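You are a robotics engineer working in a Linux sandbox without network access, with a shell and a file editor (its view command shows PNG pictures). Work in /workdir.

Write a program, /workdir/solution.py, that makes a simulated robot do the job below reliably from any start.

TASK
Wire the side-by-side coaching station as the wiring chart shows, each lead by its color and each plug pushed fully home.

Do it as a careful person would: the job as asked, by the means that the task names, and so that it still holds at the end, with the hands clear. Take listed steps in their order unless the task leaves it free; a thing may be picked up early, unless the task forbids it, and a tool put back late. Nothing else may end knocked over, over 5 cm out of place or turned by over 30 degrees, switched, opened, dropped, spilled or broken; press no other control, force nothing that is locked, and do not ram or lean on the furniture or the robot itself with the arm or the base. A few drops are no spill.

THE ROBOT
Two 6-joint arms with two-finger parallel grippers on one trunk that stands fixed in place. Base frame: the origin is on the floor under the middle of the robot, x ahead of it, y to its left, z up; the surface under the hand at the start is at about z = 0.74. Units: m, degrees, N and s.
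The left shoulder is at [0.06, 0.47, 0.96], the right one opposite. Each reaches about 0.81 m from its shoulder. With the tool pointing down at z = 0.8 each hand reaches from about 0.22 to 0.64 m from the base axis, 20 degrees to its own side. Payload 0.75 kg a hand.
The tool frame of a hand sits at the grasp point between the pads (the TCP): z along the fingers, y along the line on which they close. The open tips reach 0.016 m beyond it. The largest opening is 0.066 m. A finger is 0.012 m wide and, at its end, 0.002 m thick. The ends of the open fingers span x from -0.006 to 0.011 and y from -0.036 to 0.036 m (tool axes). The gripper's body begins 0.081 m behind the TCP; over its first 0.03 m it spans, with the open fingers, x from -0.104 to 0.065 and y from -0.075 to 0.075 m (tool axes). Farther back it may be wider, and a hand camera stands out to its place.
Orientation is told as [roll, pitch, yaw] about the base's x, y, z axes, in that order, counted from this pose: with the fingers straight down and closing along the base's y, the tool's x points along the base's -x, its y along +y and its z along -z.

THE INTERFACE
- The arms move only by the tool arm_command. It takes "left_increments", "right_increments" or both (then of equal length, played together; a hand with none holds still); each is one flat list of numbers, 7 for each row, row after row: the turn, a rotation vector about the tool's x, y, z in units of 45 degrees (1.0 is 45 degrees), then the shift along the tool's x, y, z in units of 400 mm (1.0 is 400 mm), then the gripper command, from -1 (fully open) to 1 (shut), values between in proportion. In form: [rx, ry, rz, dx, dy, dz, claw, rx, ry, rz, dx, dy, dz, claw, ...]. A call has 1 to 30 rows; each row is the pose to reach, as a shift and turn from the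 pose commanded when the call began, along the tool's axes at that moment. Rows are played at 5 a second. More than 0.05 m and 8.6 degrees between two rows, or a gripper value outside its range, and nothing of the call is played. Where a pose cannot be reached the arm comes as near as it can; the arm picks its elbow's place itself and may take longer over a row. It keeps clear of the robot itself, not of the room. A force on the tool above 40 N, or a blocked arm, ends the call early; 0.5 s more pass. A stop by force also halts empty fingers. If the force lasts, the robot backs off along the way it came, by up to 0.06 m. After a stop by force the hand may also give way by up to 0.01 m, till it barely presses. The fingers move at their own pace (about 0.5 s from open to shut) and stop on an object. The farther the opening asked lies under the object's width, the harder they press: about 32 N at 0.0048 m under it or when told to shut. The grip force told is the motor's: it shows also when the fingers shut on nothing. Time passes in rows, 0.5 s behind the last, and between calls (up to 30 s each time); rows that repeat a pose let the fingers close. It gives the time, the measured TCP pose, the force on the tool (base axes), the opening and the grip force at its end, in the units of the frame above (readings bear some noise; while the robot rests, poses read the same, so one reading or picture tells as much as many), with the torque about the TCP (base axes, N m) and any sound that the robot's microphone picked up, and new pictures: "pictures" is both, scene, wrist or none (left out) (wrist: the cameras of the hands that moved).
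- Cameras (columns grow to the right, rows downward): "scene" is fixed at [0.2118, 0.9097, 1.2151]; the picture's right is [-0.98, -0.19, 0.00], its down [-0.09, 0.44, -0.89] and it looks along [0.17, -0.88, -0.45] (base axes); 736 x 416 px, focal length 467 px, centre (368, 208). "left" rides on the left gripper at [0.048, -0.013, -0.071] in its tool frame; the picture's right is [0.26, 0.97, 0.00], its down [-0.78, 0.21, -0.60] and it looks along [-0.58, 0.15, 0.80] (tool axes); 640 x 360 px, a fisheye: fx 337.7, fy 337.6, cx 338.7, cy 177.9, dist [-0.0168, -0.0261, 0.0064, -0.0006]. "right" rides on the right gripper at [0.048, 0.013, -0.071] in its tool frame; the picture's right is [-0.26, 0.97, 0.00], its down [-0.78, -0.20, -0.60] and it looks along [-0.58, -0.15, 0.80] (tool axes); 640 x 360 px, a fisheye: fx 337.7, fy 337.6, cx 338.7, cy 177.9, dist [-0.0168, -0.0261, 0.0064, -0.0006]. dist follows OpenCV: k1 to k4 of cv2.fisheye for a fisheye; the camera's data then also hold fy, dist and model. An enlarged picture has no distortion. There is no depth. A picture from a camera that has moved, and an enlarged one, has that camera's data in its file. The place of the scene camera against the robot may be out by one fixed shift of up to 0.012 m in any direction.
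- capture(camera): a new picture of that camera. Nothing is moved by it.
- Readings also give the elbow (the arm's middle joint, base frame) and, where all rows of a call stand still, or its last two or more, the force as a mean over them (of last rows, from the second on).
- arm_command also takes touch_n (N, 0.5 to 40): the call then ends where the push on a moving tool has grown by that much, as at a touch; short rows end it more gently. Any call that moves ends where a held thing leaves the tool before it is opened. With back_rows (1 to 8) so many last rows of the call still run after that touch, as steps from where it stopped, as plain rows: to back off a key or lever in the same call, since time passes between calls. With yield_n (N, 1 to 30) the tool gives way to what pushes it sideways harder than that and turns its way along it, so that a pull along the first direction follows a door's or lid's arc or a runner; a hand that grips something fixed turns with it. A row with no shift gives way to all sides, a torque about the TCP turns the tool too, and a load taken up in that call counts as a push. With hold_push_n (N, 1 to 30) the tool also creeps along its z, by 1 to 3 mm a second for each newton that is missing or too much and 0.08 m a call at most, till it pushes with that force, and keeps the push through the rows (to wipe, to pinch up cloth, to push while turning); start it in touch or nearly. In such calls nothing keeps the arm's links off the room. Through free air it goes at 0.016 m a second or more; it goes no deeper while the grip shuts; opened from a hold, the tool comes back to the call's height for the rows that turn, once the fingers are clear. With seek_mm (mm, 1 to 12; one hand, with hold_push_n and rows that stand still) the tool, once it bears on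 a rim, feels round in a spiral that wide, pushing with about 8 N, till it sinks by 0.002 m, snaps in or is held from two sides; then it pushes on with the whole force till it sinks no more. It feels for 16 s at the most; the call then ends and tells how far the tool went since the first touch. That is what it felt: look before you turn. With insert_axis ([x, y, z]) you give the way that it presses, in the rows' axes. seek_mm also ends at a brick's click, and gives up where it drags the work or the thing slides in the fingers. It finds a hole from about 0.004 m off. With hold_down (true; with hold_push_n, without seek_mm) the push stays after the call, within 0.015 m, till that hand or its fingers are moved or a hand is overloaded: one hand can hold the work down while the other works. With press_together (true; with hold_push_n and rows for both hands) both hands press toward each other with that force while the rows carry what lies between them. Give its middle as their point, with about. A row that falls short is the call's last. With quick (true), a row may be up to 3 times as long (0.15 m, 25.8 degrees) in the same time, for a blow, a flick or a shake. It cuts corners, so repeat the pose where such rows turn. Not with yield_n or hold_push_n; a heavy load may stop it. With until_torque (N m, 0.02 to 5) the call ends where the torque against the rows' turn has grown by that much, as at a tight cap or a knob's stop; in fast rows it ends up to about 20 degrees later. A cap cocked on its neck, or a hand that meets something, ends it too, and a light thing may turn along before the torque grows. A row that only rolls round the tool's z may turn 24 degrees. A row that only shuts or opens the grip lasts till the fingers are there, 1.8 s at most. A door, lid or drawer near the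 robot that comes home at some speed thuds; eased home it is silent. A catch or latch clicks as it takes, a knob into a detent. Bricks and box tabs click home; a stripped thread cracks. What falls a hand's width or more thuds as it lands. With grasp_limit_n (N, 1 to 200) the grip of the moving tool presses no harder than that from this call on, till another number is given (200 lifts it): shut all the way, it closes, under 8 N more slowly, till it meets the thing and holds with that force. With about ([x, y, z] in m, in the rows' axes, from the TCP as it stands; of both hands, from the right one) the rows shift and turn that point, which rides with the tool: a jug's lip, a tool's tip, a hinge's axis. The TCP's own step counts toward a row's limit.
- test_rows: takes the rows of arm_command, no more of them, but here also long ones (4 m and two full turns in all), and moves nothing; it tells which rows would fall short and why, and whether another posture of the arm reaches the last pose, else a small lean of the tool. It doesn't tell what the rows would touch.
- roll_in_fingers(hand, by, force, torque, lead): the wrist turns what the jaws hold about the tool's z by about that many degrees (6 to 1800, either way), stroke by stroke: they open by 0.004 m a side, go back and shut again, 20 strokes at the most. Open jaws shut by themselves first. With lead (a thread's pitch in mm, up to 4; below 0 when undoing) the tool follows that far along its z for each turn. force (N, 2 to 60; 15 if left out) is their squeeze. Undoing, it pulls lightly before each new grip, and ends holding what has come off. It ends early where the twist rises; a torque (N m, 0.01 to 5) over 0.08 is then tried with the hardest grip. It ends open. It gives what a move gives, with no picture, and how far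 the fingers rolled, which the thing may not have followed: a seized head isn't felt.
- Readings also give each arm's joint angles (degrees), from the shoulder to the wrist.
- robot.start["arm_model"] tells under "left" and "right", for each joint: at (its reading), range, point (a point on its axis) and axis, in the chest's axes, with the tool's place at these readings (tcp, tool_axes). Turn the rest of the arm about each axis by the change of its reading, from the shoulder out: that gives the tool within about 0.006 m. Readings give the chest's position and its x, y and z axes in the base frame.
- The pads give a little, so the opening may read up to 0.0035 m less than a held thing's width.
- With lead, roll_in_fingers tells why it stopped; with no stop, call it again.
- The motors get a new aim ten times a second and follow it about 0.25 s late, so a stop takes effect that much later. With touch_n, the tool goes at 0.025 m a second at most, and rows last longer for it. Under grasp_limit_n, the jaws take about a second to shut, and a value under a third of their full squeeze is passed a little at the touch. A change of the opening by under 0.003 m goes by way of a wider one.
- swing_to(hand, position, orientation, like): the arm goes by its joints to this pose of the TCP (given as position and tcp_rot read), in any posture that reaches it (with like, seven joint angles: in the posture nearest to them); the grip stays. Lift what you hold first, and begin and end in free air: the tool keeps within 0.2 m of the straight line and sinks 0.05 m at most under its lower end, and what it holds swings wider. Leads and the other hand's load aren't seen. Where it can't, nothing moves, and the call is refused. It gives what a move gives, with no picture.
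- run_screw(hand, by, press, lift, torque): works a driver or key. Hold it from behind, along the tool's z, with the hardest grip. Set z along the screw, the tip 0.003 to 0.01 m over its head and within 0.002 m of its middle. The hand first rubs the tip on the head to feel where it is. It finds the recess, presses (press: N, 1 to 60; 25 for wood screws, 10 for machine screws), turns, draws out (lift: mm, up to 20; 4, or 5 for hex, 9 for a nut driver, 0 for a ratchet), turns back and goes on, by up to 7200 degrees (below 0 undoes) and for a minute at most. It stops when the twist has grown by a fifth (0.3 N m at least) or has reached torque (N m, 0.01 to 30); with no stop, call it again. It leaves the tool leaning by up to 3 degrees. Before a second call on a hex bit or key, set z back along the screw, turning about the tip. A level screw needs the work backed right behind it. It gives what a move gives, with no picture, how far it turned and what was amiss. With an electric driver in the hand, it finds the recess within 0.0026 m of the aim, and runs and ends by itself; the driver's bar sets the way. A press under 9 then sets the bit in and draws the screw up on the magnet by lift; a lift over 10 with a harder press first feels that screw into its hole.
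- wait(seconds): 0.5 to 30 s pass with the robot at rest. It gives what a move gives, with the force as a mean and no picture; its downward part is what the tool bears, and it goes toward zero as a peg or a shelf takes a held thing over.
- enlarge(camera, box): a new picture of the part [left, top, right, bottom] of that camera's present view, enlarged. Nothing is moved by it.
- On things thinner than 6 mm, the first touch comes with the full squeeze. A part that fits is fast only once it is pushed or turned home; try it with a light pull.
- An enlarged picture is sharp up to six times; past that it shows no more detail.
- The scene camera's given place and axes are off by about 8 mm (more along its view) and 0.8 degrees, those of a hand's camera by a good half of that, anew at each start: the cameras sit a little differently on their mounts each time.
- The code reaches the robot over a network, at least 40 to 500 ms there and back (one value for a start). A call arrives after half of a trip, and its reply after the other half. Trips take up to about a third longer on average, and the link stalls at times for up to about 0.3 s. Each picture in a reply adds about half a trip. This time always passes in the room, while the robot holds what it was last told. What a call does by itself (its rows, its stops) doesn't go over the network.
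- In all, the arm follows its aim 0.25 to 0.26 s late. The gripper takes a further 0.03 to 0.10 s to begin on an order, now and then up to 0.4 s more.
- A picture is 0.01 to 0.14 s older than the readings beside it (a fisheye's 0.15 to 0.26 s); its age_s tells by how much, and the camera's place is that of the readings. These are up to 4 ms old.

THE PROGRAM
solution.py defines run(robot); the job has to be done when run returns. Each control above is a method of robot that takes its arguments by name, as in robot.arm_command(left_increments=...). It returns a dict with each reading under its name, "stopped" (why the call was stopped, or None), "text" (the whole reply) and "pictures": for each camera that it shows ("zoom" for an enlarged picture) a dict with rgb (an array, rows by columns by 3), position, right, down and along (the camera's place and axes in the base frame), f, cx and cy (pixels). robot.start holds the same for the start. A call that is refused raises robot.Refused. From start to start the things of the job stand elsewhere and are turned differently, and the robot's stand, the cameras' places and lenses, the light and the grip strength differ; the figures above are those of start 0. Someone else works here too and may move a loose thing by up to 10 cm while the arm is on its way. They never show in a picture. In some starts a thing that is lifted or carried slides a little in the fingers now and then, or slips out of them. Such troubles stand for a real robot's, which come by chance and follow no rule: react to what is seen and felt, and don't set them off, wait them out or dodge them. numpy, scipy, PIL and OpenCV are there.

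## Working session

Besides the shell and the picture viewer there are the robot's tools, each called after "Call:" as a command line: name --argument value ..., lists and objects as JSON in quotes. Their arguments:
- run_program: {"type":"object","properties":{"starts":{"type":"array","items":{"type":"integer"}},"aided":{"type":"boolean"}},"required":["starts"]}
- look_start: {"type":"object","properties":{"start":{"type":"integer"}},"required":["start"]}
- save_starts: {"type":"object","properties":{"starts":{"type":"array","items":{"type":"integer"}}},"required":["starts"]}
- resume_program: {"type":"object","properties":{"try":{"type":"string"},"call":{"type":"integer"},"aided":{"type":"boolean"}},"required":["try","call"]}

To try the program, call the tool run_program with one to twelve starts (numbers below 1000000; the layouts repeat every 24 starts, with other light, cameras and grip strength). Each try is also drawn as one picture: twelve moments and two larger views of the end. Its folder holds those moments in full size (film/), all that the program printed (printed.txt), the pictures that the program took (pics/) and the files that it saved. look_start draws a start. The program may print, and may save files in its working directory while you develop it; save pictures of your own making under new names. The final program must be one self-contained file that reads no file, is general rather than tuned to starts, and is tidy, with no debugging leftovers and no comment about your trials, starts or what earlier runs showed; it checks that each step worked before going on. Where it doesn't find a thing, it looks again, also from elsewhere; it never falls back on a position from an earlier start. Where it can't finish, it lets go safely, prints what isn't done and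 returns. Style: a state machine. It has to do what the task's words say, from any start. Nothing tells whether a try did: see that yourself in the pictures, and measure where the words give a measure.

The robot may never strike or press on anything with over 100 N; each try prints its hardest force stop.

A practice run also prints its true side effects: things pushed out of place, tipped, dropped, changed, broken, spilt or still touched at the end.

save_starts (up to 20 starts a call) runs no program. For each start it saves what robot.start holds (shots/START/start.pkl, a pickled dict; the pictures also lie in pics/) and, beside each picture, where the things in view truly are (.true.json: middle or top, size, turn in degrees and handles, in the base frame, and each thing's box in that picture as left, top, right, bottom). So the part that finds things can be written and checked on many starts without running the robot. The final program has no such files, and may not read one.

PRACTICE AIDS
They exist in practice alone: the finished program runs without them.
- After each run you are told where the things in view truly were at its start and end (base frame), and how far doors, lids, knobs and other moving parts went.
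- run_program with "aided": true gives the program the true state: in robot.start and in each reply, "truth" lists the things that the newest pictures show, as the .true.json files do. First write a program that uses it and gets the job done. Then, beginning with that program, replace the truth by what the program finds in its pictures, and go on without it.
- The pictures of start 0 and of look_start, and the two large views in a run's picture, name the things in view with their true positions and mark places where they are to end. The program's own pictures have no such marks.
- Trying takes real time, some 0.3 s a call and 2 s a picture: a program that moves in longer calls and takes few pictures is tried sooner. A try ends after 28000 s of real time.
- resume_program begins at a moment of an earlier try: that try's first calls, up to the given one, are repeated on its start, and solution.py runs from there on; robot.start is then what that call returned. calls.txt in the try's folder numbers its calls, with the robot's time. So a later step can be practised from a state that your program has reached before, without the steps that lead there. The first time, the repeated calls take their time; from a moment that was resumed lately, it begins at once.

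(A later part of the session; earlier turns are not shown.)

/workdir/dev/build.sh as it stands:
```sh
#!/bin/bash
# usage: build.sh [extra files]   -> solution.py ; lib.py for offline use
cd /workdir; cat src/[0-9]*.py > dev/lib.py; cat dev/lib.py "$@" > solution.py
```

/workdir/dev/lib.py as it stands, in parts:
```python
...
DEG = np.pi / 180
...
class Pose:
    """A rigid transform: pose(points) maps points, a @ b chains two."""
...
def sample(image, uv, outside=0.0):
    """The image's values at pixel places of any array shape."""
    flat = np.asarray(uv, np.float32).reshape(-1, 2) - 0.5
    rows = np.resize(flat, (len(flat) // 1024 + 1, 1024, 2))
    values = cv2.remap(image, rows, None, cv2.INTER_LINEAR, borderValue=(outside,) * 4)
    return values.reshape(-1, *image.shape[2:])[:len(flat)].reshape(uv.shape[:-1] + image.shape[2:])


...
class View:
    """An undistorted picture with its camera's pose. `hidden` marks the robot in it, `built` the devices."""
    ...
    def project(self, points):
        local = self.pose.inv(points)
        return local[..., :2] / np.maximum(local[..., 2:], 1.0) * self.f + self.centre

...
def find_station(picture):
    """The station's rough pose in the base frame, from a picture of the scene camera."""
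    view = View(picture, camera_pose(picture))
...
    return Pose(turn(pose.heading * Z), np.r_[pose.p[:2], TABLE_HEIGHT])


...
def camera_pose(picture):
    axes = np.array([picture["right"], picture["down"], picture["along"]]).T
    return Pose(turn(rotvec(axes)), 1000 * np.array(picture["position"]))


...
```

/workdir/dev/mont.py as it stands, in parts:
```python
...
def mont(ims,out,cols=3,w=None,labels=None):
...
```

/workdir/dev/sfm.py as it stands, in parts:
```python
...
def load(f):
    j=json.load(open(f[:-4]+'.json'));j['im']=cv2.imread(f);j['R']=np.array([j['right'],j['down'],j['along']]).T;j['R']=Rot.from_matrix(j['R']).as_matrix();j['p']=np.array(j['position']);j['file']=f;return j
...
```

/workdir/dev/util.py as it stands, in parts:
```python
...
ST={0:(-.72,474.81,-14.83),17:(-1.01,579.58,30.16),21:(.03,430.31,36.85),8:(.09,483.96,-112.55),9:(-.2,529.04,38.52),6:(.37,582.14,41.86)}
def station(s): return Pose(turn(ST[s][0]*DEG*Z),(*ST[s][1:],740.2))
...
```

```bash
cd /workdir && cat src/30_station.py src/40_plugs.py src/50_kin.py
```

```text
# ---------------------------------------------------------------- finding the station

def socket_pattern(socket, step):
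    """A socket seen from the front: dark hole, grey bevel, pale rim, thin dark line, face."""
    half = np.array([socket.width, socket.height]) / 2
    y, z = np.meshgrid(*(np.arange(-n, n + 1) * step for n in np.ceil((half + 4.5) / step)))
    if socket.width == socket.height:
        out = np.hypot(y, z) - half[0]
    else:
        out = np.maximum(abs(y) - half[0], abs(z) - half[1])
    shades = np.interp(out, (-0.2, 0.2, 0.6, 1.0, 2.7, 3.05, 3.4), (0.1, 0.65, 0.65, 1, 1, socket.face / 2, socket.face))
    return cv2.GaussianBlur(shades.astype(np.float32), (0, 0), 1.0)


def peak_of(scores):
    """The highest score and its place, in cells (column, row) from the middle."""
    inner = scores[1:-1, 1:-1]
    row, column = np.add(np.unravel_index(inner.argmax(), inner.shape), 1)
    trios = np.array([scores[row, column - 1:column + 2], scores[row - 1:row + 2, column]])
    fine = 0.5 * (trios[:, 2] - trios[:, 0]) / np.maximum(2 * trios[:, 1] - trios[:, 0] - trios[:, 2], 1e-6)
    return scores[row, column], (column, row) + np.clip(fine, -1, 1) - (np.array(scores.shape[::-1]) - 1) / 2


def find_socket(view, socket, reach):
    """Where on the front face the view shows this socket, or None if it is not seen empty."""
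    step = 0.2
    pattern = socket_pattern(socket, step)
    cells = np.array(pattern.shape[::-1]) // 2 + int(reach / step) + 2
    y, z = np.meshgrid(*(np.arange(-n, n + 1) * step for n in cells))
    patch = sample(view.image, view.project(socket.centre + y[..., None] * Y + z[..., None] * Z)).min(axis=2)
    score, (dy, dz) = peak_of(cv2.matchTemplate(patch, pattern, cv2.TM_CCOEFF_NORMED))
    place = socket.centre + step * (dy * Y + dz * Z)
    rim = grid((0,), (-0.5, 0.5), (-0.5, 0.5)) * (0, socket.width + 4, socket.height + 4)
    return place if score > 0.78 and view.shows(place + rim).all() else None


def socket_clues(view, reach):
    clues = [np.zeros((0, 8))]
    for socket in SOCKETS.values():
        place = find_socket(view, socket, reach) if view.shows(socket.centre) else None
        if place is not None:
            planes = view.planes(view.project([place, place]), np.eye(2))
            clues.append(np.c_[[socket.centre] * 2, planes, (40, 40)])
    return np.vstack(clues)


def locate_view(view, focus, sigma):
    """Corrects the view's pose, which is off by a step of about `sigma` at `focus`, against the devices.

    Returns the covariance of that step, or None if the devices were not found.
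    """
    guess, frame, doubt = view.pose, Pose(p=focus), sigma[3:].max() + 150 * sigma[:3].max()
    if doubt > 3:
        found = Match(view, [part.at(frame.inv) for part in DEVICES], frame, (3, 9), 12).search(sigma, 3000)[0]
        view.pose = frame @ found.inv @ guess
    for reach in (5, 3.5, 2, 1.2, 0.8) if doubt > 1.5 else (2, 1.2, 0.8):
        edges, sockets = view.edge_clues(DEVICES, 3, reach), socket_clues(view, 1.5 * reach)
        prior = view.pose @ guess.inv @ frame
        found, covariance = solve_pose(np.vstack([edges, sockets]), frame, prior, 2 * sigma, reach / 5)
        view.pose = frame @ found.inv @ view.pose
    matched = np.sum((edges[:, 7] > 0.3) & (abs(misfit(edges)) < 0.5))
    if np.sum(abs(misfit(sockets)) < 0.5) >= 2 and matched > max(0.3 * len(edges), 20):
        return covariance
    view.pose = guess
    return None


def find_station(picture):
    """The station's rough pose in the base frame, from a picture of the scene camera."""
    view = View(picture, camera_pose(picture))
    pose = Match(view, DEVICES, Pose(p=(520, 0, TABLE_HEIGHT)), (6, 20), 20).search(spread((0.3, 0.3, 7), (60, 60, 3)), 6000)[0]
    pose = Match(view, DEVICES, pose, (4, 10), 12).search(spread((0.5, 0.5, 2), (12, 20, 5)), 2000)[0]
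    return Pose(turn(pose.heading * Z), np.r_[pose.p[:2], TABLE_HEIGHT])


# ---------------------------------------------------------------- finding the plugs

@dataclass(eq=False)
class Plug:
    colour: str
    pose: Pose
    score: float

    @property
    def shape(self):
        return SHAPES[self.colour]

    @property
    def middle(self):
        return self.pose(-BODY_LENGTH / 2 * X)


def thick_spots(view, colour):
    """Places on the table where something of that colour is about as thick as a plug."""
    mask = np.uint8((view.likeness(colour) > 0.5) & (view.hidden | view.built == 0))
    depth = cv2.GaussianBlur(cv2.distanceTransform(mask, cv2.DIST_L2, 5), (0, 0), 1.0)
    rows, columns = np.nonzero((depth == ndimage.maximum_filter(depth, 9)) & (depth > 2))
    places, spots = view.on_level(np.c_[columns, rows] + 0.5, 6.0), []
    radii = (depth[rows, columns] + 0.5) / view.pixels_per_mm(places)
    for i in np.argsort(abs(radii - 7)):
        apart = all(np.linalg.norm(places[i] - spot) > 12 for spot in spots)
        if 3.4 < radii[i] < 15 and apart and places[i, 0] < 110 and view.pixels_per_mm(places[i]) > 0.8:
            spots.append(places[i])
    return spots[:10]


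def plug_at(view, colour, spot):
    """The plug that, lying at about this spot, fits the view best."""
    shape, parts, guesses = SHAPES[colour], SHAPES[colour].parts(colour), []
    ways = [(0, shape.height)] + [(np.pi / 2, shape.width)] * (not shape.round)
    for heading, (roll, height) in product(np.arange(0, 360, 20) * DEG, ways):
        pose = Pose(turn(heading * Z), np.r_[spot[:2], height / 2]) @ Pose(turn(roll * X), BODY_LENGTH / 2 * X)
        level = np.kron(np.eye(2), abs(turn(roll * X)))
        found, score = Match(view, parts, pose, (2.0,), 4).search(level @ spread((0, 0, 6), (5, 2, 0)), 100, (0.4,))
        guesses.append((score, found, level))
    plugs = []
    for _, pose, level in sorted(guesses, key=lambda guess: -guess[0])[:2 * len(ways) + 1]:
        found = Match(view, parts, pose, (0.8, 2), 2).search(level @ spread((0, 0, 4), (2.5, 1.2, 0)), 240, (0.5, 0.3, 0.15))
        plugs.append(Plug(colour, *found))
    return max(plugs, key=lambda plug: plug.score)


def find_plugs(view, colour):
    """The plugs of that colour that lie on the table in this view, the clearest first."""
    plugs = []
    for plug in sorted((plug_at(view, colour, spot) for spot in thick_spots(view, colour)), key=lambda p: -p.score):
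        whole = view.shows(plug.pose(grid((-BODY_LENGTH - 6, 0), (0,), (0,)))).all()
        if whole and plug.score > 0.3 and all(np.linalg.norm(plug.middle - other.middle) > 12 for other in plugs):
            plugs.append(plug)
    return plugs


# ---------------------------------------------------------------- the arms

TOOL_DOWN = np.diag([-1.0, 1.0, -1.0])
LINK_WEIGHTS = (0.0, 7.8, 2.9, 3.9, 2.5, 6.9)


def tool_axes(heading, lean, roll=0.0):
    """The hand from above, its camera behind, the fingertips leaning ahead along `heading`."""
    return turn(heading * Z) @ turn(roll * X) @ turn(-lean * Y) @ TOOL_DOWN


def camera_pose(picture):
    axes = np.array([picture["right"], picture["down"], picture["along"]]).T
    return Pose(turn(rotvec(axes)), 1000 * np.array(picture["position"]))


class Linkage:
    """The six moving joints of an arm, in the base frame."""

    def __init__(self, model, chest):
        self.used = np.flatnonzero(np.linalg.norm(model["axis"], axis=1) > 0.5)
        self.axes = unit(np.array(model["axis"])[self.used]) @ chest.R.T
        self.points = chest(1000 * np.array(model["point"])[self.used])
        self.rest = np.radians(model["at"])[self.used]
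        self.limits = np.radians(model["range"])[self.used]
        self.tool = chest @ Pose(turn(rotvec(np.array(model["tool_axes"]).T)), 1000 * np.array(model["tcp"]))

    def forward(self, q):
        """The tool's pose, the joints' points, and the tool's turn and shift per turn of each joint."""
        link, axes, points = Pose(), [], []
        for axis, point, R in zip(self.axes, self.points, turn(self.axes * (q - self.rest)[:, None])):
            axes.append(link.R @ axis)
            points.append(link(point))
            link = link @ Pose(R, point - R @ point)
        tool, points = link @ self.tool, np.array(points)
        return tool, points, np.c_[axes, np.cross(axes, tool.p - points)].T

    def inverse(self, pose, q):
        """The joint angles near q that give the pose, and by how many mm they miss it."""
        lever = np.array([200, 200, 200, 1, 1, 1])
        for _ in range(25):
            tool, _, jacobian = self.forward(q)
            miss = lever * np.r_[rotvec(pose.R @ tool.R.T), pose.p - tool.p]
            if np.linalg.norm(miss) < 0.005:
                break
            slopes = lever[:, None] * jacobian
            step = np.linalg.solve(slopes.T @ slopes + 25 * np.eye(6), slopes.T @ miss)
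            q = q + step / max(1, abs(step).max() / 0.5)
        return q, np.linalg.norm(miss)


    def weight_torques(self, q):
        """The torque (N m) that the arm's own weight puts on each joint."""
        tool, points, jacobian = self.forward(q)
        middles = np.array([points[0], (points[1] + 2 * points[2]) / 3, (2 * points[2] + points[4]) / 3,
                            (points[2] + 3 * points[4]) / 4, tool((0, 0, -140)), tool((-20, 0, -95))])
        weights = np.triu(np.broadcast_to(LINK_WEIGHTS, (6, 6)))
        levers = (weights @ middles - weights.sum(axis=1)[:, None] * points) / 1000
        return np.sum(np.cross(levers, -Z) * jacobian[:3].T, axis=1)


def twists(axes, points, focus):
    """The turn, and the shift at `focus`, per turn about each of these axes."""
    return np.c_[axes, np.cross(axes, focus - points)].T


class Calibration:
    """Where the tool truly is in the station's frame, learnt from views of the devices.

    The unknowns come in sixes: a step of the base, the joints' zeros, their sag per N m, a step of the tool.
    """
    DOUBTS = np.r_[spread((0.08, 0.08, 2), (15, 15, 3)), np.radians([0.01, 0.7, 0.7, 2, 2.3, 3]),
                   np.radians([0.01, 0.04, 0.15, 0.3, 0.5, 1]), spread(0.35, 0.7)]
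    USUAL_SAG = np.radians([0, 0, 0.13, 0.8, 0.5, 0])
    SCATTER = spread(0.12, 0.5)

    def __init__(self, linkage, base, mount):
        self.linkage, self.first_base, self.mount = linkage, base, mount
        self.values, self.covariance, self.sightings = np.zeros(24), np.diag(self.DOUBTS ** 2), []

    @property
    def base(self):
        return Pose().moved(self.values[:6]) @ self.first_base

    def bend(self, q):
        return self.values[6:12] + (self.USUAL_SAG + self.values[12:18]) * self.linkage.weight_torques(q)

    def tool(self, q):
        return self.base @ self.linkage.forward(q + self.bend(q))[0].moved(self.values[18:])

    def joints(self, tool, near):
        """The joint readings, near these, at which the tool has this pose, and by how many mm they miss."""
        q, miss = self.linkage.inverse(self.base.inv @ tool @ Pose().moved(self.values[18:]).inv, near)
        return q - self.bend(q - self.bend(q)), miss

    def slopes(self, q, focus):
        """The tool's turn, and shift at `focus`, per change of each unknown."""
        tool, points, jacobian = self.linkage.forward(q + self.values[6:12])
        tool, joints = self.base @ tool, twists(jacobian[:3].T @ self.base.R.T, self.base(points), focus)
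        return np.hstack([twists(np.eye(3), 0, focus), np.eye(6)[:, 3:], joints, joints * self.linkage.weight_torques(q),
                          twists(tool.R.T, tool.p, focus), np.eye(6)[:, 3:] @ tool.R])

    def doubt(self, q, focus):
        slopes = self.slopes(q, focus)
        return np.sqrt(np.diag(slopes @ self.covariance @ slopes.T) + self.SCATTER ** 2)

    def learn(self, q, camera, focus, covariance):
        trust = np.linalg.inv(4 * covariance + np.diag(self.SCATTER ** 2))
        self.sightings.append((q, camera @ self.mount.inv, Pose(p=focus), trust))
        for tolerance in (1e6, 1e3, 30, 30) if len(self.sightings) < 8 else (30,):
            normal, pull = np.diag(self.DOUBTS ** -2), -self.values / self.DOUBTS ** 2
            for q, seen, frame, trust in self.sightings:
                miss, slopes = frame.step_to(seen @ self.tool(q).inv @ frame), self.slopes(q, frame.p)
                weighted = slopes.T @ trust / (1 + miss @ trust @ miss / tolerance)
                normal, pull = normal + weighted @ slopes, pull + weighted @ miss
            self.covariance = np.linalg.inv(normal)
            self.values = self.values + self.covariance @ pull
```

```bash
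cd /workdir && cat src/60_arm.py dev/util.py dev/show.py dev/survey.py dev/exp3.py
```

```text
OPEN = 66.0
JOINT_LAG = np.radians([0.15, 0.95, 0.42, 0.1, 0.2, 0.15])  # how far a joint comes to rest behind its command
MOVED = np.radians([0.15, 0.2, 0.25, 0.3, 0.3, 0.3])


def fisheye_pixels(picture, rays):
    intrinsics = np.array([[picture["f"], 0, picture["cx"]], [0, picture["fy"], picture["cy"]], [0, 0, 1]])
    flat = (rays[:, :2] / np.maximum(rays[:, 2:], 1e-3))[None]
    return cv2.fisheye.distortPoints(flat, intrinsics, np.array(picture["dist"], float))[0]


class Arm:
    """One arm with its gripper and camera. Poses are the tool's true ones in the station's frame."""

    def __init__(self, robot, name, station):
        self.robot, self.name, self.side = robot, name, 1 if name == "left" else -1
        chest = Pose(turn(rotvec(np.array(robot.start["chest axes"]).T)), 1000 * np.array(robot.start["chest position"]))
        self.linkage = Linkage(robot.start["arm_model"][name], chest)
        self.lens = robot.start["pictures"][name]
        self.read(robot.start)
        self.aim, self.aim_doubt, self.opening = self.reading, 4.0, OPEN
        self.told_mount = self.reading.inv @ camera_pose(self.lens)
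        self.calibration = Calibration(self.linkage, station.inv, self.told_mount)

    def read(self, reply):
        turned = Rotation.from_euler("xyz", reply[self.name + "_tcp_rot"], degrees=True).as_matrix()
        self.reading = Pose(turned @ TOOL_DOWN, 1000 * np.array(reply[self.name + "_position"]))
        told = np.radians(reply[self.name + "_joint angles"])[self.linkage.used]
        self.q = self.linkage.inverse(self.reading, told)[0]
        self.gap = 1000 * reply[self.name + "_finger_gap"]
        self.force = np.array(reply[self.name + "_force"])
        self.reply = reply

    @property
    def pose(self):
        return self.calibration.tool(self.q)

    @property
    def mount(self):
        return self.calibration.mount

    def play(self, aims, **options):
        """Commands a row for each aim, a pose as the readings give it. Returns why it was stopped, if it was."""
        for first in range(0, len(aims), 30):
            batch = aims[first:first + 30]
            rows = [np.r_[self.aim.step_to(aim) / spread(45, 400), 1 - 2 * self.opening / OPEN] for aim in batch]
            self.read(self.robot.arm_command(**{self.name + "_increments": np.ravel(rows).tolist()}, **options))
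            line, self.aim = [self.aim] + batch, batch[-1]
            if "on the row's line" in self.reply["text"]:
                passed = [a.moved(a.step_to(b) * k) for a, b in zip(line, batch) for k in np.linspace(0, 1, 20)]
                self.aim, self.aim_doubt = min(passed, key=lambda aim: np.linalg.norm(aim.p - self.reading.p)), 2.0
            elif "now the measured" in self.reply["text"] or np.any(abs(self.aim.step_to(self.reading)) > spread(12, 70)):
                self.aim, self.aim_doubt = self.reading, 2.0
            trace(self, options)  #DEV
            if self.reply["stopped"]:
                return self.reply["stopped"]
        return None

    def follow_aim(self, before):
        """After a free move, corrects the belief of where the command lies by how far each joint trails it."""
        command, moved = self.linkage.inverse(self.aim, self.q)[0], self.q - before
        trail = command - self.q
        usual = np.where(abs(moved) > MOVED, np.sign(moved) * JOINT_LAG, np.clip(trail, -1.3 * JOINT_LAG, 1.3 * JOINT_LAG))
        gain = self.aim_doubt / (self.aim_doubt + 1)
        self.aim, self.aim_doubt = self.linkage.forward(command + gain * (usual - trail))[0], gain + 0.05

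    def way(self, q, pace=1.0):
        """The aims that take the command to these joint angles, each joint turning evenly."""
        start = self.linkage.inverse(self.aim, self.q)[0]
        for count in range(1, 200):
            aims = [self.linkage.forward(start + (q - start) * (k + 1) / count)[0] for k in range(count)]
            steps = np.array([a.step_to(b) for a, b in zip([self.aim] + aims, aims)]) / spread(8.3, 48)
            if np.linalg.norm(steps.reshape(-1, 3), axis=1).max() <= pace:
                break
        return aims

    def go(self, pose, pace=1.0, rest=0, **options):
        """Moves to a pose, commanding each joint beyond its goal by the lag that it will keep."""
        before, goal = self.q, self.calibration.joints(pose, self.q)[0]
        aims = self.way(goal + JOINT_LAG * np.clip((goal - before) / (0.06 * DEG), -1, 1), pace)
        stopped = self.play(aims + aims[-1:] * rest, **options)
        if not stopped:
            self.follow_aim(before)
        note("      go", (goal - self.q) / DEG, self.pose.p - pose.p)  #DEV
        return stopped

    def grip(self, opening, **options):
        self.opening = opening
        return self.play([self.aim] * 2, **options)

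    def look(self, point, radius):
        """An enlarged view of what lies within `radius` of a point."""
        camera = self.pose @ self.mount
        ray = camera.inv(point)
        corners = fisheye_pixels(self.lens, ray + radius * grid((-1, 1), (-1, 1), (0,)))
        box = np.r_[np.maximum(corners.min(axis=0), 0), np.minimum(corners.max(axis=0), self.lens["rgb"].shape[1::-1])]
        picture = self.robot.enlarge(camera=self.name, box=np.round(box).astype(int).tolist())["pictures"]["zoom"]
        view = View(picture, camera)
        view.hidden = view.cover([part.at(self.pose) for part in fingers(self.gap) + fingers(self.gap, KNUCKLE)], 0.7)
        view.built = view.cover(DEVICES, 2.0)
        keep(self, view, picture)  #DEV
        return view

    def find_mount(self):
        """Finds the camera's true place on the hand from its view of the open fingers."""
        view = self.look(self.pose((0, 0, 5)), 55)
        view.pose, view.hidden, view.built = Pose(), 0 * view.hidden, view.hidden | view.built
        parts, sigma = [part.at(self.told_mount.inv) for part in fingers(self.gap)], spread(0.4, (3.5, 3.5, 7))
        pose = Match(view, parts, Pose(), (0.7, 2), 3).search(sigma, 2500)[0]
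        pose, _, found = fit_pose([view], parts, pose, Pose(), sigma, (2, 1, 0.5, 0.4), 1)
        self.calibration.mount = self.told_mount @ pose.inv
        note("mount", self.name, self.mount.p, found)  #DEV
        return found

    def learn_from(self, view, focus):
        doubt = self.calibration.doubt(self.q, focus)
        guess = view.pose  #DEV
        covariance = locate_view(view, focus, doubt)
        note("learn", self.name, doubt / spread(1, 1), covariance is not None and Pose(p=focus).step_to(view.pose @ guess.inv @ Pose(p=focus)) / spread(1, 1))  #DEV
        if covariance is not None:
            self.calibration.learn(self.q, view.pose, focus, covariance)
        return covariance is not None

    def viewing(self, point, heading, dip, distance):
        """The tool's pose from which the camera sees a point just past the fingertips."""
        ray = unit(np.array([14.0, 0.0, 16.0]) - self.mount.p)
        R = tool_axes(0, np.arccos(-ray[0]) - dip)
        R = turn((heading - np.arctan2(*(R @ ray)[1::-1])) * Z) @ R
        return Pose(R, point - R @ (self.mount.p + distance * ray))


import sys;sys.path.insert(0,'/workdir/dev')
from lib import *
import lib,pickle,glob,json,time
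from mont import mont
np.set_printoptions(precision=2,suppress=True,linewidth=200)
def loadpic(f):
    j=json.load(open(f[:-4]+'.json'));j['rgb']=cv2.imread(f)[:,:,::-1].copy();return j
def campose(j): return Pose(Rotation.from_matrix(np.array([j['right'],j['down'],j['along']]).T).as_matrix(),np.array(j['position'])*1000)
MOUNT={'left':Pose(Rotation.from_matrix(np.array([[.256,.967,0],[-.775,.206,-.597],[-.577,.153,.802]]).T).as_matrix(),(48,-13,-71)),
 'right':Pose(Rotation.from_matrix(np.array([[-.256,.967,0],[-.775,-.206,-.597],[-.577,-.153,.802]]).T).as_matrix(),(48,13,-71))}
def draw(v,parts,im=None,col=(255,0,255),spacing=1,gamma=1):
    if im is None: im=(255*(v.rgb[:,:,::-1]/255)**gamma).astype('u1').copy()
    for c,p,n in v.outline(parts,spacing):
        for u in v.project(p): cv2.circle(im,tuple(np.int32((u-.5)*16)),10,col,-1,cv2.LINE_AA,4)
    return im
ST={0:(-.72,474.81,-14.83),17:(-1.01,579.58,30.16),21:(.03,430.31,36.85),8:(.09,483.96,-112.55),9:(-.2,529.04,38.52),6:(.37,582.14,41.86)}
def station(s): return Pose(turn(ST[s][0]*DEG*Z),(*ST[s][1:],740.2))
def true_plugs(s):
    o={}
    for c in ('scene','left','right'):
        for t in json.load(open(f'/workdir/shots/{s%24}/pics/000_{c}.true.json'))['things']:
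            if 'plug' in t['name']: o[tuple(t['centre'])]=t
    return list(o.values())
def rundir(r): return sorted(glob.glob(f'/workdir/runs/*{r}'))[-1]
def loadview(r,n):
    d=pickle.load(open(f'{rundir(r)}/view{n:03d}.pkl','rb'));d['rgb']=cv2.imdecode(d['png'],1);v=View(d,Pose(*d['pose']));v.hidden=cv2.imdecode(d['hidden'],0)
    v.tool=Pose(*d['tool']);v.gap=d['gap'];v.name=d['name'];v.q=d['q'];v.marks=d['marks'];v.number=n;return v
def loadtrace(r):
    o=[]
    with open(rundir(r)+'/trace.pkl','rb') as f:
        while f.peek(1): o.append(pickle.load(f))
    return o
def crop(v,p,size,n=380):
    u=v.project(p);k=n/(size*v.pixels_per_mm(p));A=np.array([[k,0,n/2-k*u[0]+k/2-.5],[0,k,n/2-k*u[1]+k/2-.5]])
    return View(dict(rgb=cv2.warpAffine(v.rgb,A,(n,n),flags=cv2.INTER_CUBIC),f=v.f*k,cx=n/2+k*(v.centre[0]-u[0]),cy=n/2+k*(v.centre[1]-u[1])),v.pose)
from util import *
r,cols,w=sys.argv[1],int(sys.argv[2]),int(sys.argv[3]);ns=[n for a in sys.argv[4:] for n in (range(int(a.split('-')[0]),int(a.split('-')[-1])+1))];ims=[]
for n in ns:
    v=loadview(r,n);k=v.pixels_per_mm(v.pose((0,0,250)));im=draw(v,DEVICES,spacing=10/k,gamma=.75,col=(255,255,0))
    for i,(c,R,p) in enumerate(v.marks): draw(v,[q.at(Pose(R,p)) for q in SHAPES[c].parts(c)],im,(255,0,255),7/v.pixels_per_mm(p))
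    ims.append(im[::-1,::-1].copy())
mont(ims,'/workdir/v/a.png',cols,w,ns)
def survey(robot):
    S=find_station(robot.start['pictures']['scene']);note('station',S.p,S.heading/DEG)
    arms=[Arm(robot,n,S) for n in ('left','right')]
    for a in arms:
        a.park=S.inv@Pose(tool_axes(0,0),(330,a.side*400,980))
        a.go(a.park)
    for a in arms:
        s=a.side
        for i,(y,az,dip,D) in enumerate([(250,0,50,340),(150,-30,45,320),(50,-55,35,300),(320,35,60,280),(200,-10,65,260)]):
            f=np.array([0,s*y,28.]);a.go(a.viewing(f-30*X,s*az*DEG,dip*DEG,D),rest=1)
            if i==0: a.find_mount()
            a.learn_from(a.look(f-30*X,170),f)
        a.go(a.park)
    return S,arms
def run(robot):
    S,arms=survey(robot);L,R=arms;a=L
    T=Pose(tool_axes(0,20*DEG),(-90,300,60))
    for step,rows in ((.25,1),(1,1),(1,1),(3,10)):
        a.go(T.shifted(-20*X));a.go(T,pace=.2,rest=5);note('STEP',step,rows)
        for k in range(9):
            p=a.pose.p;a.play([a.aim.shifted(step*(j+1)/rows*X) for j in range(rows)]);note('STEP',a.pose.p-p)
    plugs=[t for t in (robot.start['truth']['things'] if isinstance(robot.start['truth'],dict) else robot.start['truth']) if 'plug' in t['name']]
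    for col,k,sock,mode in (('green',0,'splitter TRAINEE','push'),('black',0,'splitter PHONE','seek'),('green',1,'trainee amplifier LINE','seek')):
        t=[t for t in plugs if t['name']==col+' plug'][k];note('=====',col,sock,mode)
        P=a.calibration.base@Pose(turn((t['yaw']+90)*DEG*Z),np.array(t['centre'])*1000)@Pose(p=(11,0,0));h=SHAPES[col].body[2]/2;P=Pose(turn(P.heading*Z),np.r_[P.p[:2],h]);parts=SHAPES[col].parts(col)
        Rg=tool_axes(0,22*DEG);G=Pose(Rg,np.array([-15,0,.8-h])-Rg@(8.5,0,16))
        a.opening=OPEN;a.go(a.pose.shifted(60*Z));a.go((P@G).shifted(110*Z));a.go((P@Pose(p=(-20,0,45))@G),rest=1)
        v=a.look(P((-10,0,0)),45);P1=search_pose([v],parts,P,spread((0,0,5),(6,6,.1)),(1,3),3,600);P,cov,q=fit_pose([v],parts,P1,P1,spread((.5,.5,5),(4,4,.4)),(2,1,.6),1.5);mark([v],col,P);note('plug',P.p,q)
        a.opening=28;a.go((P@G).shifted(16*Z),.5);a.go((P@G).shifted(4*Z),.3);a.go(P@G,.3)
        if a.pose.p[2]>(P@G).p[2]+1: a.go(P@G,.3)
        a.grip(0);H=a.pose.inv@P;H.p[1]=0;v=a.look(P((-10,0,0)),30);mark([v],col,a.pose@H)
        a.go(a.pose.shifted(70*Z),.6);so=SOCKETS[sock];goal=lambda x,d=0:Pose(p=so.centre+(x,0,0)+d)@H.inv
        a.go(goal(-70,50*Z),.7);a.go(goal(-30),.5);a.go(goal(-22),.3,rest=1)
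        mark([a.look(so.centre-30*X,40)],col,a.pose@H)
        R.go(R.viewing(so.centre-10*X,(60 if so.y<200 else 75)*DEG,22*DEG,max(300,so.y+130)),rest=1)
        R.learn_from(R.look(so.centre,120),so.centre);mark([R.look(so.centre-25*X,35)],col,a.pose@H)
        if mode=='push':
            for j in range(8):
                a.go(goal(-16.5),.3)
                if abs(a.pose.p-goal(-16.5).p)[1:].max()<.6: break
            mark([R.look(so.centre-25*X,35)],col,a.pose@H)
            a.go(goal(-8),.3)
            for j in range(7): a.play([a.aim.shifted(4*a.calibration.base.R[0])])
        else:
            for j in range(2): a.go(goal(-17,np.array([0,2,1.5])),.3)
            mark([R.look(so.centre-25*X,35)],col,a.pose@H)
            a.play([a.aim]*5,hold_push_n=18,seek_mm=5,insert_axis=(a.calibration.base.R[0]@a.aim.R).tolist());note(a.reply['text'][-700:]);a.aim=a.reading;a.aim_doubt=10
        mark([R.look(so.centre-25*X,35),a.look(so.centre-15*X,40)],col,a.pose@H)
        a.grip(26);a.go(a.pose.shifted((-15,0,40)),.5);a.go(a.pose.shifted((-5,0,10)),rest=1)
        mark([R.look(so.centre-25*X,35),a.look(so.centre-15*X,40)],col,Pose(p=so.centre));R.go(R.park)
    flush()
```

View /workdir/start0/pics/000_scene.png

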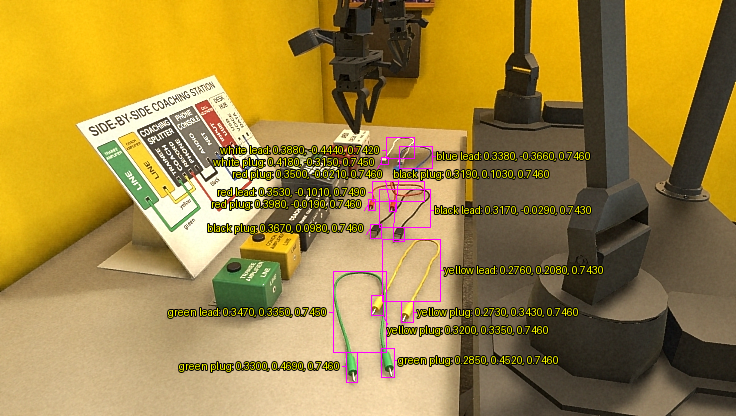

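```bash
cd /workdir && ls runs runs/008* | head -80 && cat dev/det.py && cat dev/mont.py && cat runs/008*/log.txt | tail -120 | cut -c1-260
```

```text
runs:
002_start1
004_start0
005_start0
005_start17
005_start21
006_start0
006_start17
006_start21
006_start6
006_start8
006_start9
007_start0
007_start17
007_start9
008_start0

runs/008_start0:
calls.txt
film
film.png
log.txt
pics
printed.txt
solution.py
trace.pkl
view001.pkl
view002.pkl
view003.pkl
view004.pkl
view005.pkl
view006.pkl
view007.pkl
view008.pkl
view009.pkl
view010.pkl
view011.pkl
view012.pkl
view013.pkl
view014.pkl
view015.pkl
view016.pkl
view017.pkl
view018.pkl
view019.pkl
view020.pkl
view021.pkl
view022.pkl
view023.pkl
view024.pkl
view025.pkl
view026.pkl
view027.pkl
view028.pkl
view029.pkl
view030.pkl
view031.pkl
view032.pkl
view033.pkl
view034.pkl
view035.pkl
view036.pkl
view037.pkl
view038.pkl
view039.pkl
view040.pkl
view041.pkl
view042.pkl
from util import *
V=[]
for s in (0,17,9):
    for n in (2,3,5,6,8,9,11,12):
        v=loadview(f'007_start{s}',n);v.hidden=v.cover([p.at(v.tool) for p in fingers(66)+fingers(66,KNUCKLE)],1);v.built=v.cover(DEVICES,2);V.append((s,v))
for n in (13,23):
    v=loadview('008_start0',n);V.append((0,v))
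R=[];t=time.time()
for s,v in V:
    for c in SHAPES:
        for p in find_plugs(v,c):
            P,cov,q=fit_pose([v],p.shape.parts(c),p.pose,p.pose,spread(1.5,.7),(1.2,.8),1.5)
            R.append((p.score,q,c,draw(crop(v,p.middle,75,150),[x.at(p.pose) for x in p.shape.parts(c)],spacing=3)))
print(time.time()-t,len(V),len(R));R.sort(key=lambda r:r[0]);print([round(float(r[0]),2) for r in R[60:]])
mont([r[3] for r in R[:60]],'v/a.png',10,labels=['%.2f %.2f %s'%r[:3] for r in R])
import sys,cv2,numpy as np
def mont(ims,out,cols=3,w=None,labels=None):
    ims=[cv2.imread(i) if isinstance(i,str) else i for i in ims]
    if w: ims=[cv2.resize(i,(w,int(i.shape[0]*w/i.shape[1])),interpolation=cv2.INTER_AREA if w<i.shape[1] else cv2.INTER_CUBIC) for i in ims]
    W=max(i.shape[1] for i in ims);rows=[]
    for r in range(0,len(ims),cols):
        H=max(i.shape[0] for i in ims[r:r+cols]);row=np.zeros((H,W*cols,3),np.uint8)
        for k,i in enumerate(ims[r:r+cols]):
            row[:i.shape[0],k*W:k*W+i.shape[1]]=i
            if labels: cv2.putText(row,str(labels[r+k]),(k*W+3,14),0,0.5,(255,0,255),1)
        rows.append(row)
    cv2.imwrite(out,np.vstack(rows))
if __name__=='__main__':
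    out,cols,w=sys.argv[1],int(sys.argv[2]),int(sys.argv[3]);f=sys.argv[4:]
    mont(f,out,cols,w,[x.split('/')[-1][:-4] for x in f])
 168.4 plug [-161.48  111.92    6.6 ] 0.4
 170.1   #118 l [-160.7   99.9   34.5] F [ 0.5 -1.1  1.6] gap 27.9  
 170.1       go [-0.01 -0.02 -0.14  0.58  0.12  0.  ] [ 1.43  1.09 -0.4 ]
 171.1   #119 l [-161.1   99.5   22.9] F [-2.2  4.1  1.1] gap 27.9  
 171.1       go [ 0.06  0.04 -0.12  0.25  0.12 -0.33] [ 1.02  0.7  -0.05]
 172.2   #120 l [-161.6   99.4   19. ] F [-3.8  7.8  5.7] gap 27.9  
 172.2       go [ 0.07  0.04 -0.08  0.07  0.03 -0.01] [0.52 0.61 0.06]
 173.6   #121 l [-161.5   98.5   19. ] F [-2.   4.6  3.9] gap 14.0  
 173.6   #122 view 24 l f 956.3 drift [ 1.85 -0.42 -0.56]
 175.6   #123 l [-160.1   99.2   84.4] F [-0.6  0.9 -1.7] gap 14.0  
 175.6       go [ 0.15 -0.54  0.04  0.09  0.37 -0.05] [ 1.35  0.66 -4.55]
 179.7   #124 l [-84.9  68.8  86.8] F [ 2.4 -6.  -1.7] gap 13.9  
 179.7       go [-0.01 -0.26 -0.25 -0.   -0.34 -0.43] [-1.5   2.76 -3.77]
 181.3   #125 l [-46.2  67.1  41.4] F [-2.3  3.7  1.1] gap 13.9  
 181.3       go [-0.17  0.59 -1.04  0.18  0.47 -0.49] [-2.87  1.04  0.78]
 182.6   #126 l [-37.7  66.6  40.3] F [-4.2  4.2  0.9] gap 13.9  
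 182.6       go [-0.18  0.19 -0.43  0.1  -0.03 -0.1 ] [-2.31  0.53 -0.3 ]
 182.6   #127 view 25 l f 741.9 drift [ 0.11 -0.46 -0.37]
 188.1   #128 r [-113.1 -112.7  127.8] F [1.  0.7 1.6] gap 66.0  
 188.1       go [-0.06 -0.16  0.05  1.4   0.29 -1.38] [-0.66 -0.82 -2.27]
 188.1   #129 view 26 r f 712.3 drift [ 0.61  0.5  -0.36]
 188.1 learn right [0.22 0.18 0.19 1.11 1.15 1.04] [-0.22 -0.68  0.38  0.57  1.91 -5.05]
 188.1   #130 view 27 r f 2387.5 drift [ 0.51  0.28 -0.62]
 190.3   #131 l [-35.3  66.6  40.5] F [-8.6  3.3  0.5] gap 13.9  
 190.3       go [-0.4   0.08 -0.39 -0.4   0.    0.18] [-4.96 -1.45 -1.6 ]
 191.4   #132 l [-33.4  66.6  40.6] F [-6.8  5.2  1.3] gap 13.9  
 191.4       go [-0.25 -0.16  0.11 -0.48 -0.26  0.27] [-3.05 -1.46 -1.52]
 191.4   #133 view 28 r f 2387.5 drift [-0.22 -0.25 -1.33]
 195.4   #134 l [-26.2  64.5  39.6] F [-0.4 -1.2  2.2] gap 13.9 {'hold_push_n': 18, 'seek_mm': 5, 'insert_axis': [-0.9242195929644489, -0.09837235833464102, 0.36897293003187814]} the left tool went since the first touch: [0.0068, -0.0016, -0.0007] | heard: sna
 195.4 tion: [0.3563, -0.1306, 0.8576]
right_tcp_rot: [-2.3, -43.1, 66.4]
right_force: [-0.2, -0.5, -0.5]
right_mean force: [0.33, -0.4, 0.94]
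right_torque: [0.06, 0.04, 0.06]
right_finger_gap: 0.066
right_finger_force: 0.0
right_joint angles: [42.9, 14.1, 0.0, 126.9, 99.5, 13.8, -117.2]
right_elbow: [0.1562, -0.381, 1.2358]
left joints allow a turn about the tool's z of: [240.0, -100.0]
the left tool went since the first touch: [0.0068, -0.0016, -0.0007]
chest position: [-0.0, -0.0001, 0.9601]
chest axes: [[1.0, 0.0, 0.0001], [0.0, 1.0, 0.0], [-0.0001, 0.0, 1.0]]
heard: snap
stopped in row 5 (left hand): it sank and bears again, or is held from two sides; the commanded pose is now the measured one
 195.4   #135 view 29 r f 2387.5 drift [-0.63 -0.51 -2.24]
 195.4   #136 view 30 l f 778.1 drift [ 0.28 -0.26 -0.5 ]
 197.7   #137 l [-26.   64.6  39.6] F [ 2.6 -2.7  0.3] gap 25.9  
 199.1   #138 l [-40.3  66.   72.6] F [ 3.4 -3.7 -1.2] gap 25.9  
 199.1       go [ 0.15 -0.85  0.25 -0.03  0.07  0.35] [ 0.71  1.39 -6.97]
 200.4   #139 l [-47.2  65.5  82.7] F [ 4.4 -4.9 -2.2] gap 25.9  
 200.4       go [-0.22  0.3  -0.6   0.26  0.46 -0.45] [-1.91 -0.5   0.11]
 200.4   #140 view 31 r f 2387.5 drift [-0.5  -0.43 -2.14]
 200.4   #141 view 32 l f 1041.8 drift [-0.01 -0.46 -0.45]
 206.3   #142 r [-139.8 -386.3  245.6] F [ 0.5 -0.5 -1.9] gap 66.0  
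 206.3       go [ 0.59  1.03  0.12 -1.23 -0.29  0.75] [-1.12  0.99  5.56]
 206.3 ===== green trainee amplifier LINE seek
 207.5   #143 l [-47.6  66.3 143.7] F [-0.4  0.2 -1.8] gap 65.9  
 207.5       go [-0.04  0.24 -0.28  0.19  0.01 -0.21] [-0.37  0.86  0.95]
 211.2   #144 l [-148.8  472.7  130.3] F [ 3.9 -1.2 -1.3] gap 65.9  
 211.2       go [ 0.03  0.51  0.17 -1.29  0.43  1.4 ] [ 1.39 -4.29  1.47]
 212.6   #145 l [-143.2  457.5   62.9] F [0.2 0.1 1. ] gap 65.9  
 212.6       go [ 0.44  0.1  -0.09 -0.86  0.63  0.97] [ 0.24 -0.7  -0.92]
 212.6   #146 view 33 l f 854.7 drift [ 1.83  0.06 -0.67]
 212.6 plug [-151.88  490.97    6.04] 0.0
 214.3   #147 l [-144.7  476.    34.4] F [ 1.5 -0.6  1.2] gap 27.9  
 214.3       go [-0.02 -0.08  0.36 -0.88  0.29  0.71] [ 2.08 -2.91 -0.49]
 215.3   #148 l [-146.1  477.1   23.4] F [ 1.4 -0.5  1.2] gap 27.9  
 215.3       go [ 0.17  0.28  0.03 -0.95  0.29  0.77] [ 0.67 -1.8   0.57]
 216.3   #149 l [-147.1  477.3   19.8] F [-4.4  1.6  6.9] gap 27.4  
 216.3       go [-0.17  0.23 -0.02 -0.44 -0.11  0.09] [-0.31 -1.57  0.95]
 217.7   #150 l [-146.   477.2   19.9] F [-1.2  0.8  9.6] gap 0.0  
 217.7   #151 view 34 l f 978.5 drift [ 1.88  0.42 -0.87]
 219.6   #152 l [-145.   474.4   90. ] F [-0.3  0.3 -2.6] gap 0.0  
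 219.6       go [-0.29  0.12  0.02 -0.34  0.37  0.03] [ 1.01 -2.86  0.03]
 224.6   #153 l [-85.6 367.5  92.8] F [ 3.1 -1.8 -1.9] gap 0.0  
 224.6       go [ 0.24  0.34 -0.33 -0.05  0.21  0.24] [-0.63  1.48  0.77]
 226.2   #154 l [-46.6 366.9  42.5] F [-2.7  1.1  1.5] gap 0.0  
 226.2       go [ 0.11  0.29 -0.42 -0.25  0.21  0.12] [-1.62  0.79  0.46]
 227.4   #155 l [-38.2 366.7  41.6] F [-3.6  0.5  0.9] gap 0.0  
 227.4       go [ 0.01  0.05 -0.21  0.13  0.01 -0.27] [-1.26  0.6  -0.47]
 227.4   #156 view 35 l f 747.7 drift [ 0.34 -0.39 -0.09]
 231.9   #157 r [-108.2   -8.9  202.7] F [-2.  -3.5  1.5] gap 66.0  
 231.9       go [ 0.05 -0.09  0.56  1.84 -0.33 -1.9 ] [ 1.76 -0.6   0.32]
 231.9   #158 view 36 r f 1192.7 drift [0.61 1.74 0.44]
 231.9 learn right [0.16 0.17 0.15 0.89 0.77 1.09] [ 0.35 -0.14 -0.02  2.02  0.47  4.33]
 231.9   #159 view 37 r f 2387.5 drift [0.61 1.94 0.58]
 233.9   #160 l [-33.1 367.9  43.6] F [-3.1  0.7  1.7] gap 0.0  
 233.9       go [-0.06  0.1  -0.11 -0.42 -0.13  0.5 ] [-1.16 -0.16  0.02]
 235.0   #161 l [-31.4 368.8  44. ] F [-2.6  1.7  1.2] gap 0.0  
 235.0       go [ 0.14  0.02  0.13 -0.5  -0.19  0.69] [0.54 0.75 0.41]
 235.0   #162 view 38 r f 2387.5 drift [0.73 2.16 0.89]
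 254.3   #163 l [ -7.3 365.6  49.4] F [-8.8  2.9 -4. ] gap 0.0 {'hold_push_n': 18, 'seek_mm': 5, 'insert_axis': [-0.9297308711091559, -0.09576547259890855, 0.3555692359646969]} the left tool went since the first touch: [0.0006, -0.0017, 0.0058]
 254.3 : 0.0
left_finger_force: 22.5
left_joint angles: [18.4, 24.4, 0.0, 115.9, -16.9, 23.6, 38.9]
left_elbow: [0.2291, 0.414, 1.2081]
right_position: [0.37, -0.0138, 0.9435]
right_tcp_rot: [-3.8, -46.9, 81.6]
right_force: [0.4, 0.1, 0.5]
right_mean force: [-0.78, -1.14, 0.57]
right_torque: [-0.01, 0.04, 0.05]
right_finger_gap: 0.066
right_finger_force: 0.0
right_joint angles: [48.8, 19.2, 0.0, 99.5, 49.7, 26.4, -69.8]
right_elbow: [0.162, -0.3539, 1.2239]
left joints allow a turn about the tool's z of: [210.0, -130.0]
the left tool went since the first touch: [0.0006, -0.0017, 0.0058]
chest position: [-0.0, 0.0, 0.9601]
chest axes: [[1.0, 0.0, 0.0002], [0.0, 1.0, -0.0001], [-0.0002, 0.0001, 1.0]]
 254.3   #164 view 39 r f 2387.5 drift [1.14 3.68 0.65]
 254.3   #165 view 40 l f 648.2 drift [ 0.46 -0.32 -0.24]
 256.6   #166 l [ -7.1 372.1  49.5] F [-13.    7.8  -1.1] gap 24.4  
 257.9   #167 l [-12.9 369.3 101.6] F [ 3.  -1.  -1.1] gap 26.0  
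 257.9       go [ 0.24  1.15  0.59 -0.47  1.03  0.69] [ 9.24 -2.79 12.05]
 259.2   #168 l [-17.4 369.5 114.1] F [ 3.3 -1.1 -1.8] gap 26.0  
 259.2       go [-0.02  0.35  0.01  0.21 -0.12  0.14] [0.48 0.14 2.52]
 259.2   #169 view 41 r f 2387.5 drift [1.04 3.78 0.33]
 259.2   #170 view 42 l f 962.7 drift [ 0.09 -0.52 -0.32]
 263.9   #171 r [-138.8 -386.5  241.8] F [3.9 1.6 1.1] gap 66.0  
 263.9       go [ 0.48  0.49 -0.13 -0.92  0.25  0.74] [-0.12  0.75  1.77]
```

```bash
cd /workdir && cat > dev/t2.py <<'E'
from util import *
st=pickle.load(open('dev/stations.pkl','rb'))
print(type(st), st[0] if not isinstance(st[0],Pose) else st[0].p)
for s in range(24):
    d=pickle.load(open(f'shots/{s}/start.pkl','rb'));t=time.time()
    S=find_station(d['pictures']['scene'])
    o=st[s]; o=o if isinstance(o,Pose) else Pose(*o)
    print(s,S.p,round(S.heading/DEG,2),'d',(S.p-o.p)[:2],round((S.heading-o.heading)/DEG,2),round(time.time()-t,1), (S.p-station(s).p, round((S.heading-station(s).heading)/DEG,2)) if s in ST else '')
E
bash dev/build.sh; python dev/t2.py; python -c "
import pickle,numpy as np
d=pickle.load(open('shots/0/start.pkl','rb'));print(d['arm_model']['left'])"
```

```text
<class 'dict'> [469.72  -7.07 745.33]
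0 [470.14 -10.7  740.  ] -0.16 d [ 0.42 -3.63] 0.22 0.8 (array([-4.67,  4.13, -0.2 ]), np.float64(0.56))
1 [585.63  -8.76 740.  ] -0.04 d [ 7.76 10.74] -0.3 0.9 
2 [534.28 -10.88 740.  ] -0.27 d [1.47 5.42] -0.53 0.8 
3 [531.11  74.83 740.  ] -0.38 d [0.74 3.15] -0.11 0.7 
4 [568.74  82.4  740.  ] -0.25 d [1.01 5.06] 0.02 0.7 
5 [488.66  80.81 740.  ] -0.23 d [-0.13  4.36] 0.11 0.7 
6 [586.15  76.29 740.  ] 0.12 d [4.53 4.79] -0.57 0.6 (array([ 4.01, 34.43, -0.2 ]), np.float64(-0.25))
7 [536.06 113.42 740.  ] 0.25 d [ 3.41 12.49] 0.14 0.8 
8 [ 476.79 -119.1   740.  ] -0.3 d [ 1.73 -6.17] 0.65 0.8 (array([-7.17, -6.55, -0.2 ]), np.float64(-0.39))
9 [521.9   56.07 740.  ] 1.04 d [0.24 3.95] 0.19 0.7 (array([-7.14, 17.55, -0.2 ]), np.float64(1.24))
10 [589.7   49.89 740.  ] 0.28 d [3.74 7.86] -0.34 0.9 
11 [480.3 -52.3 740. ] 0.37 d [1.61 5.37] -0.64 0.9 
12 [527.28   5.26 740.  ] 0.16 d [0.36 5.41] 0.29 0.6 
13 [ 475.73 -126.22  740.  ] -0.62 d [  5.4  -14.11] 0.12 0.6 
14 [523.46 -20.05 740.  ] 0.54 d [0.15 2.61] -0.83 0.7 
15 [529.64  -8.9  740.  ] 0.49 d [ 7.07 13.07] -0.17 0.6 
16 [473.18 -61.82 740.  ] -0.08 d [ 3.4  -8.14] 0.23 0.6 
17 [590.89  26.35 740.  ] 0.21 d [2.44 5.36] -0.51 0.7 (array([11.31, -3.81, -0.2 ]), np.float64(1.22))
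18 [525.09   1.36 740.  ] 0.72 d [1.98 8.04] -0.1 0.6 
19 [580.89  51.69 740.  ] 0.93 d [ 8.47 18.59] -0.11 0.6 
20 [535.8    3.43 740.  ] 0.19 d [-0.26 -2.11] 0.49 0.6 
21 [411.76  33.42 740.  ] 0.3 d [-0.03  3.83] -0.54 0.9 (array([-18.55,  -3.43,  -0.2 ]), np.float64(0.27))
22 [531.2  -24.25 740.  ] 0.01 d [1.16 6.92] -0.17 0.8 
23 [ 546.87 -122.42  740.  ] -0.13 d [3.7  8.85] -0.37 0.6 
{'at': [42.44, 15.32, 0.0, 81.74, 0.03, 83.69, 42.29], 'range': [[-175.0, 175.0], [-104.0, 70.0], [0.0, 0.0], [2.0, 178.0], [-175.0, 175.0], [-105.0, 126.0], [-175.0, 175.0]], 'point': [[0.06, 0.47, -0.048], [0.06, 0.47, 0.0], [0.06, 0.47, 0.0], [0.1609, 0.3778, 0.2736], [0.3074, 0.2438, 0.2491], [0.3806, 0.1769, 0.2368], [0.3796, 0.1778, 0.132]], 'axis': [[0.0, 0.0, -1.0], [0.6748, 0.738, 0.0], [0.0, 0.0, 0.0], [0.6748, 0.738, 0.0], [-0.7325, 0.6696, 0.1228], [0.6747, 0.7381, -0.0005], [0.0099, -0.0084, 0.9999]], 'slides': [False, False, False, False, False, False, False], 'tcp': [0.3787, 0.1786, 0.037], 'tool_axes': [[-1.0, 0.0017, 0.0091], [0.0018, 1.0, 0.0084], [-0.0091, 0.0084, -0.9999]]}
```

```bash
cd /workdir && cat > dev/t3.py <<'E'
from util import *
ims=[]
for s in range(24):
    d=pickle.load(open(f'shots/{s}/start.pkl','rb'));p=d['pictures']['scene'];v=View(p,camera_pose(p))
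    x,y=np.meshgrid(np.arange(720,130,-1.8),np.arange(680,-680,-1.8),indexing='ij')
    ims.append(sample(v.rgb,v.project(np.dstack([x,y,0*x+744])))[:,:,::-1].copy())
mont(ims[:12],'v/a.png',3,620,list(range(12)));mont(ims[12:],'v/b.png',3,620,list(range(12,24)))
E
python dev/t3.py
```

```text
(no output)
```

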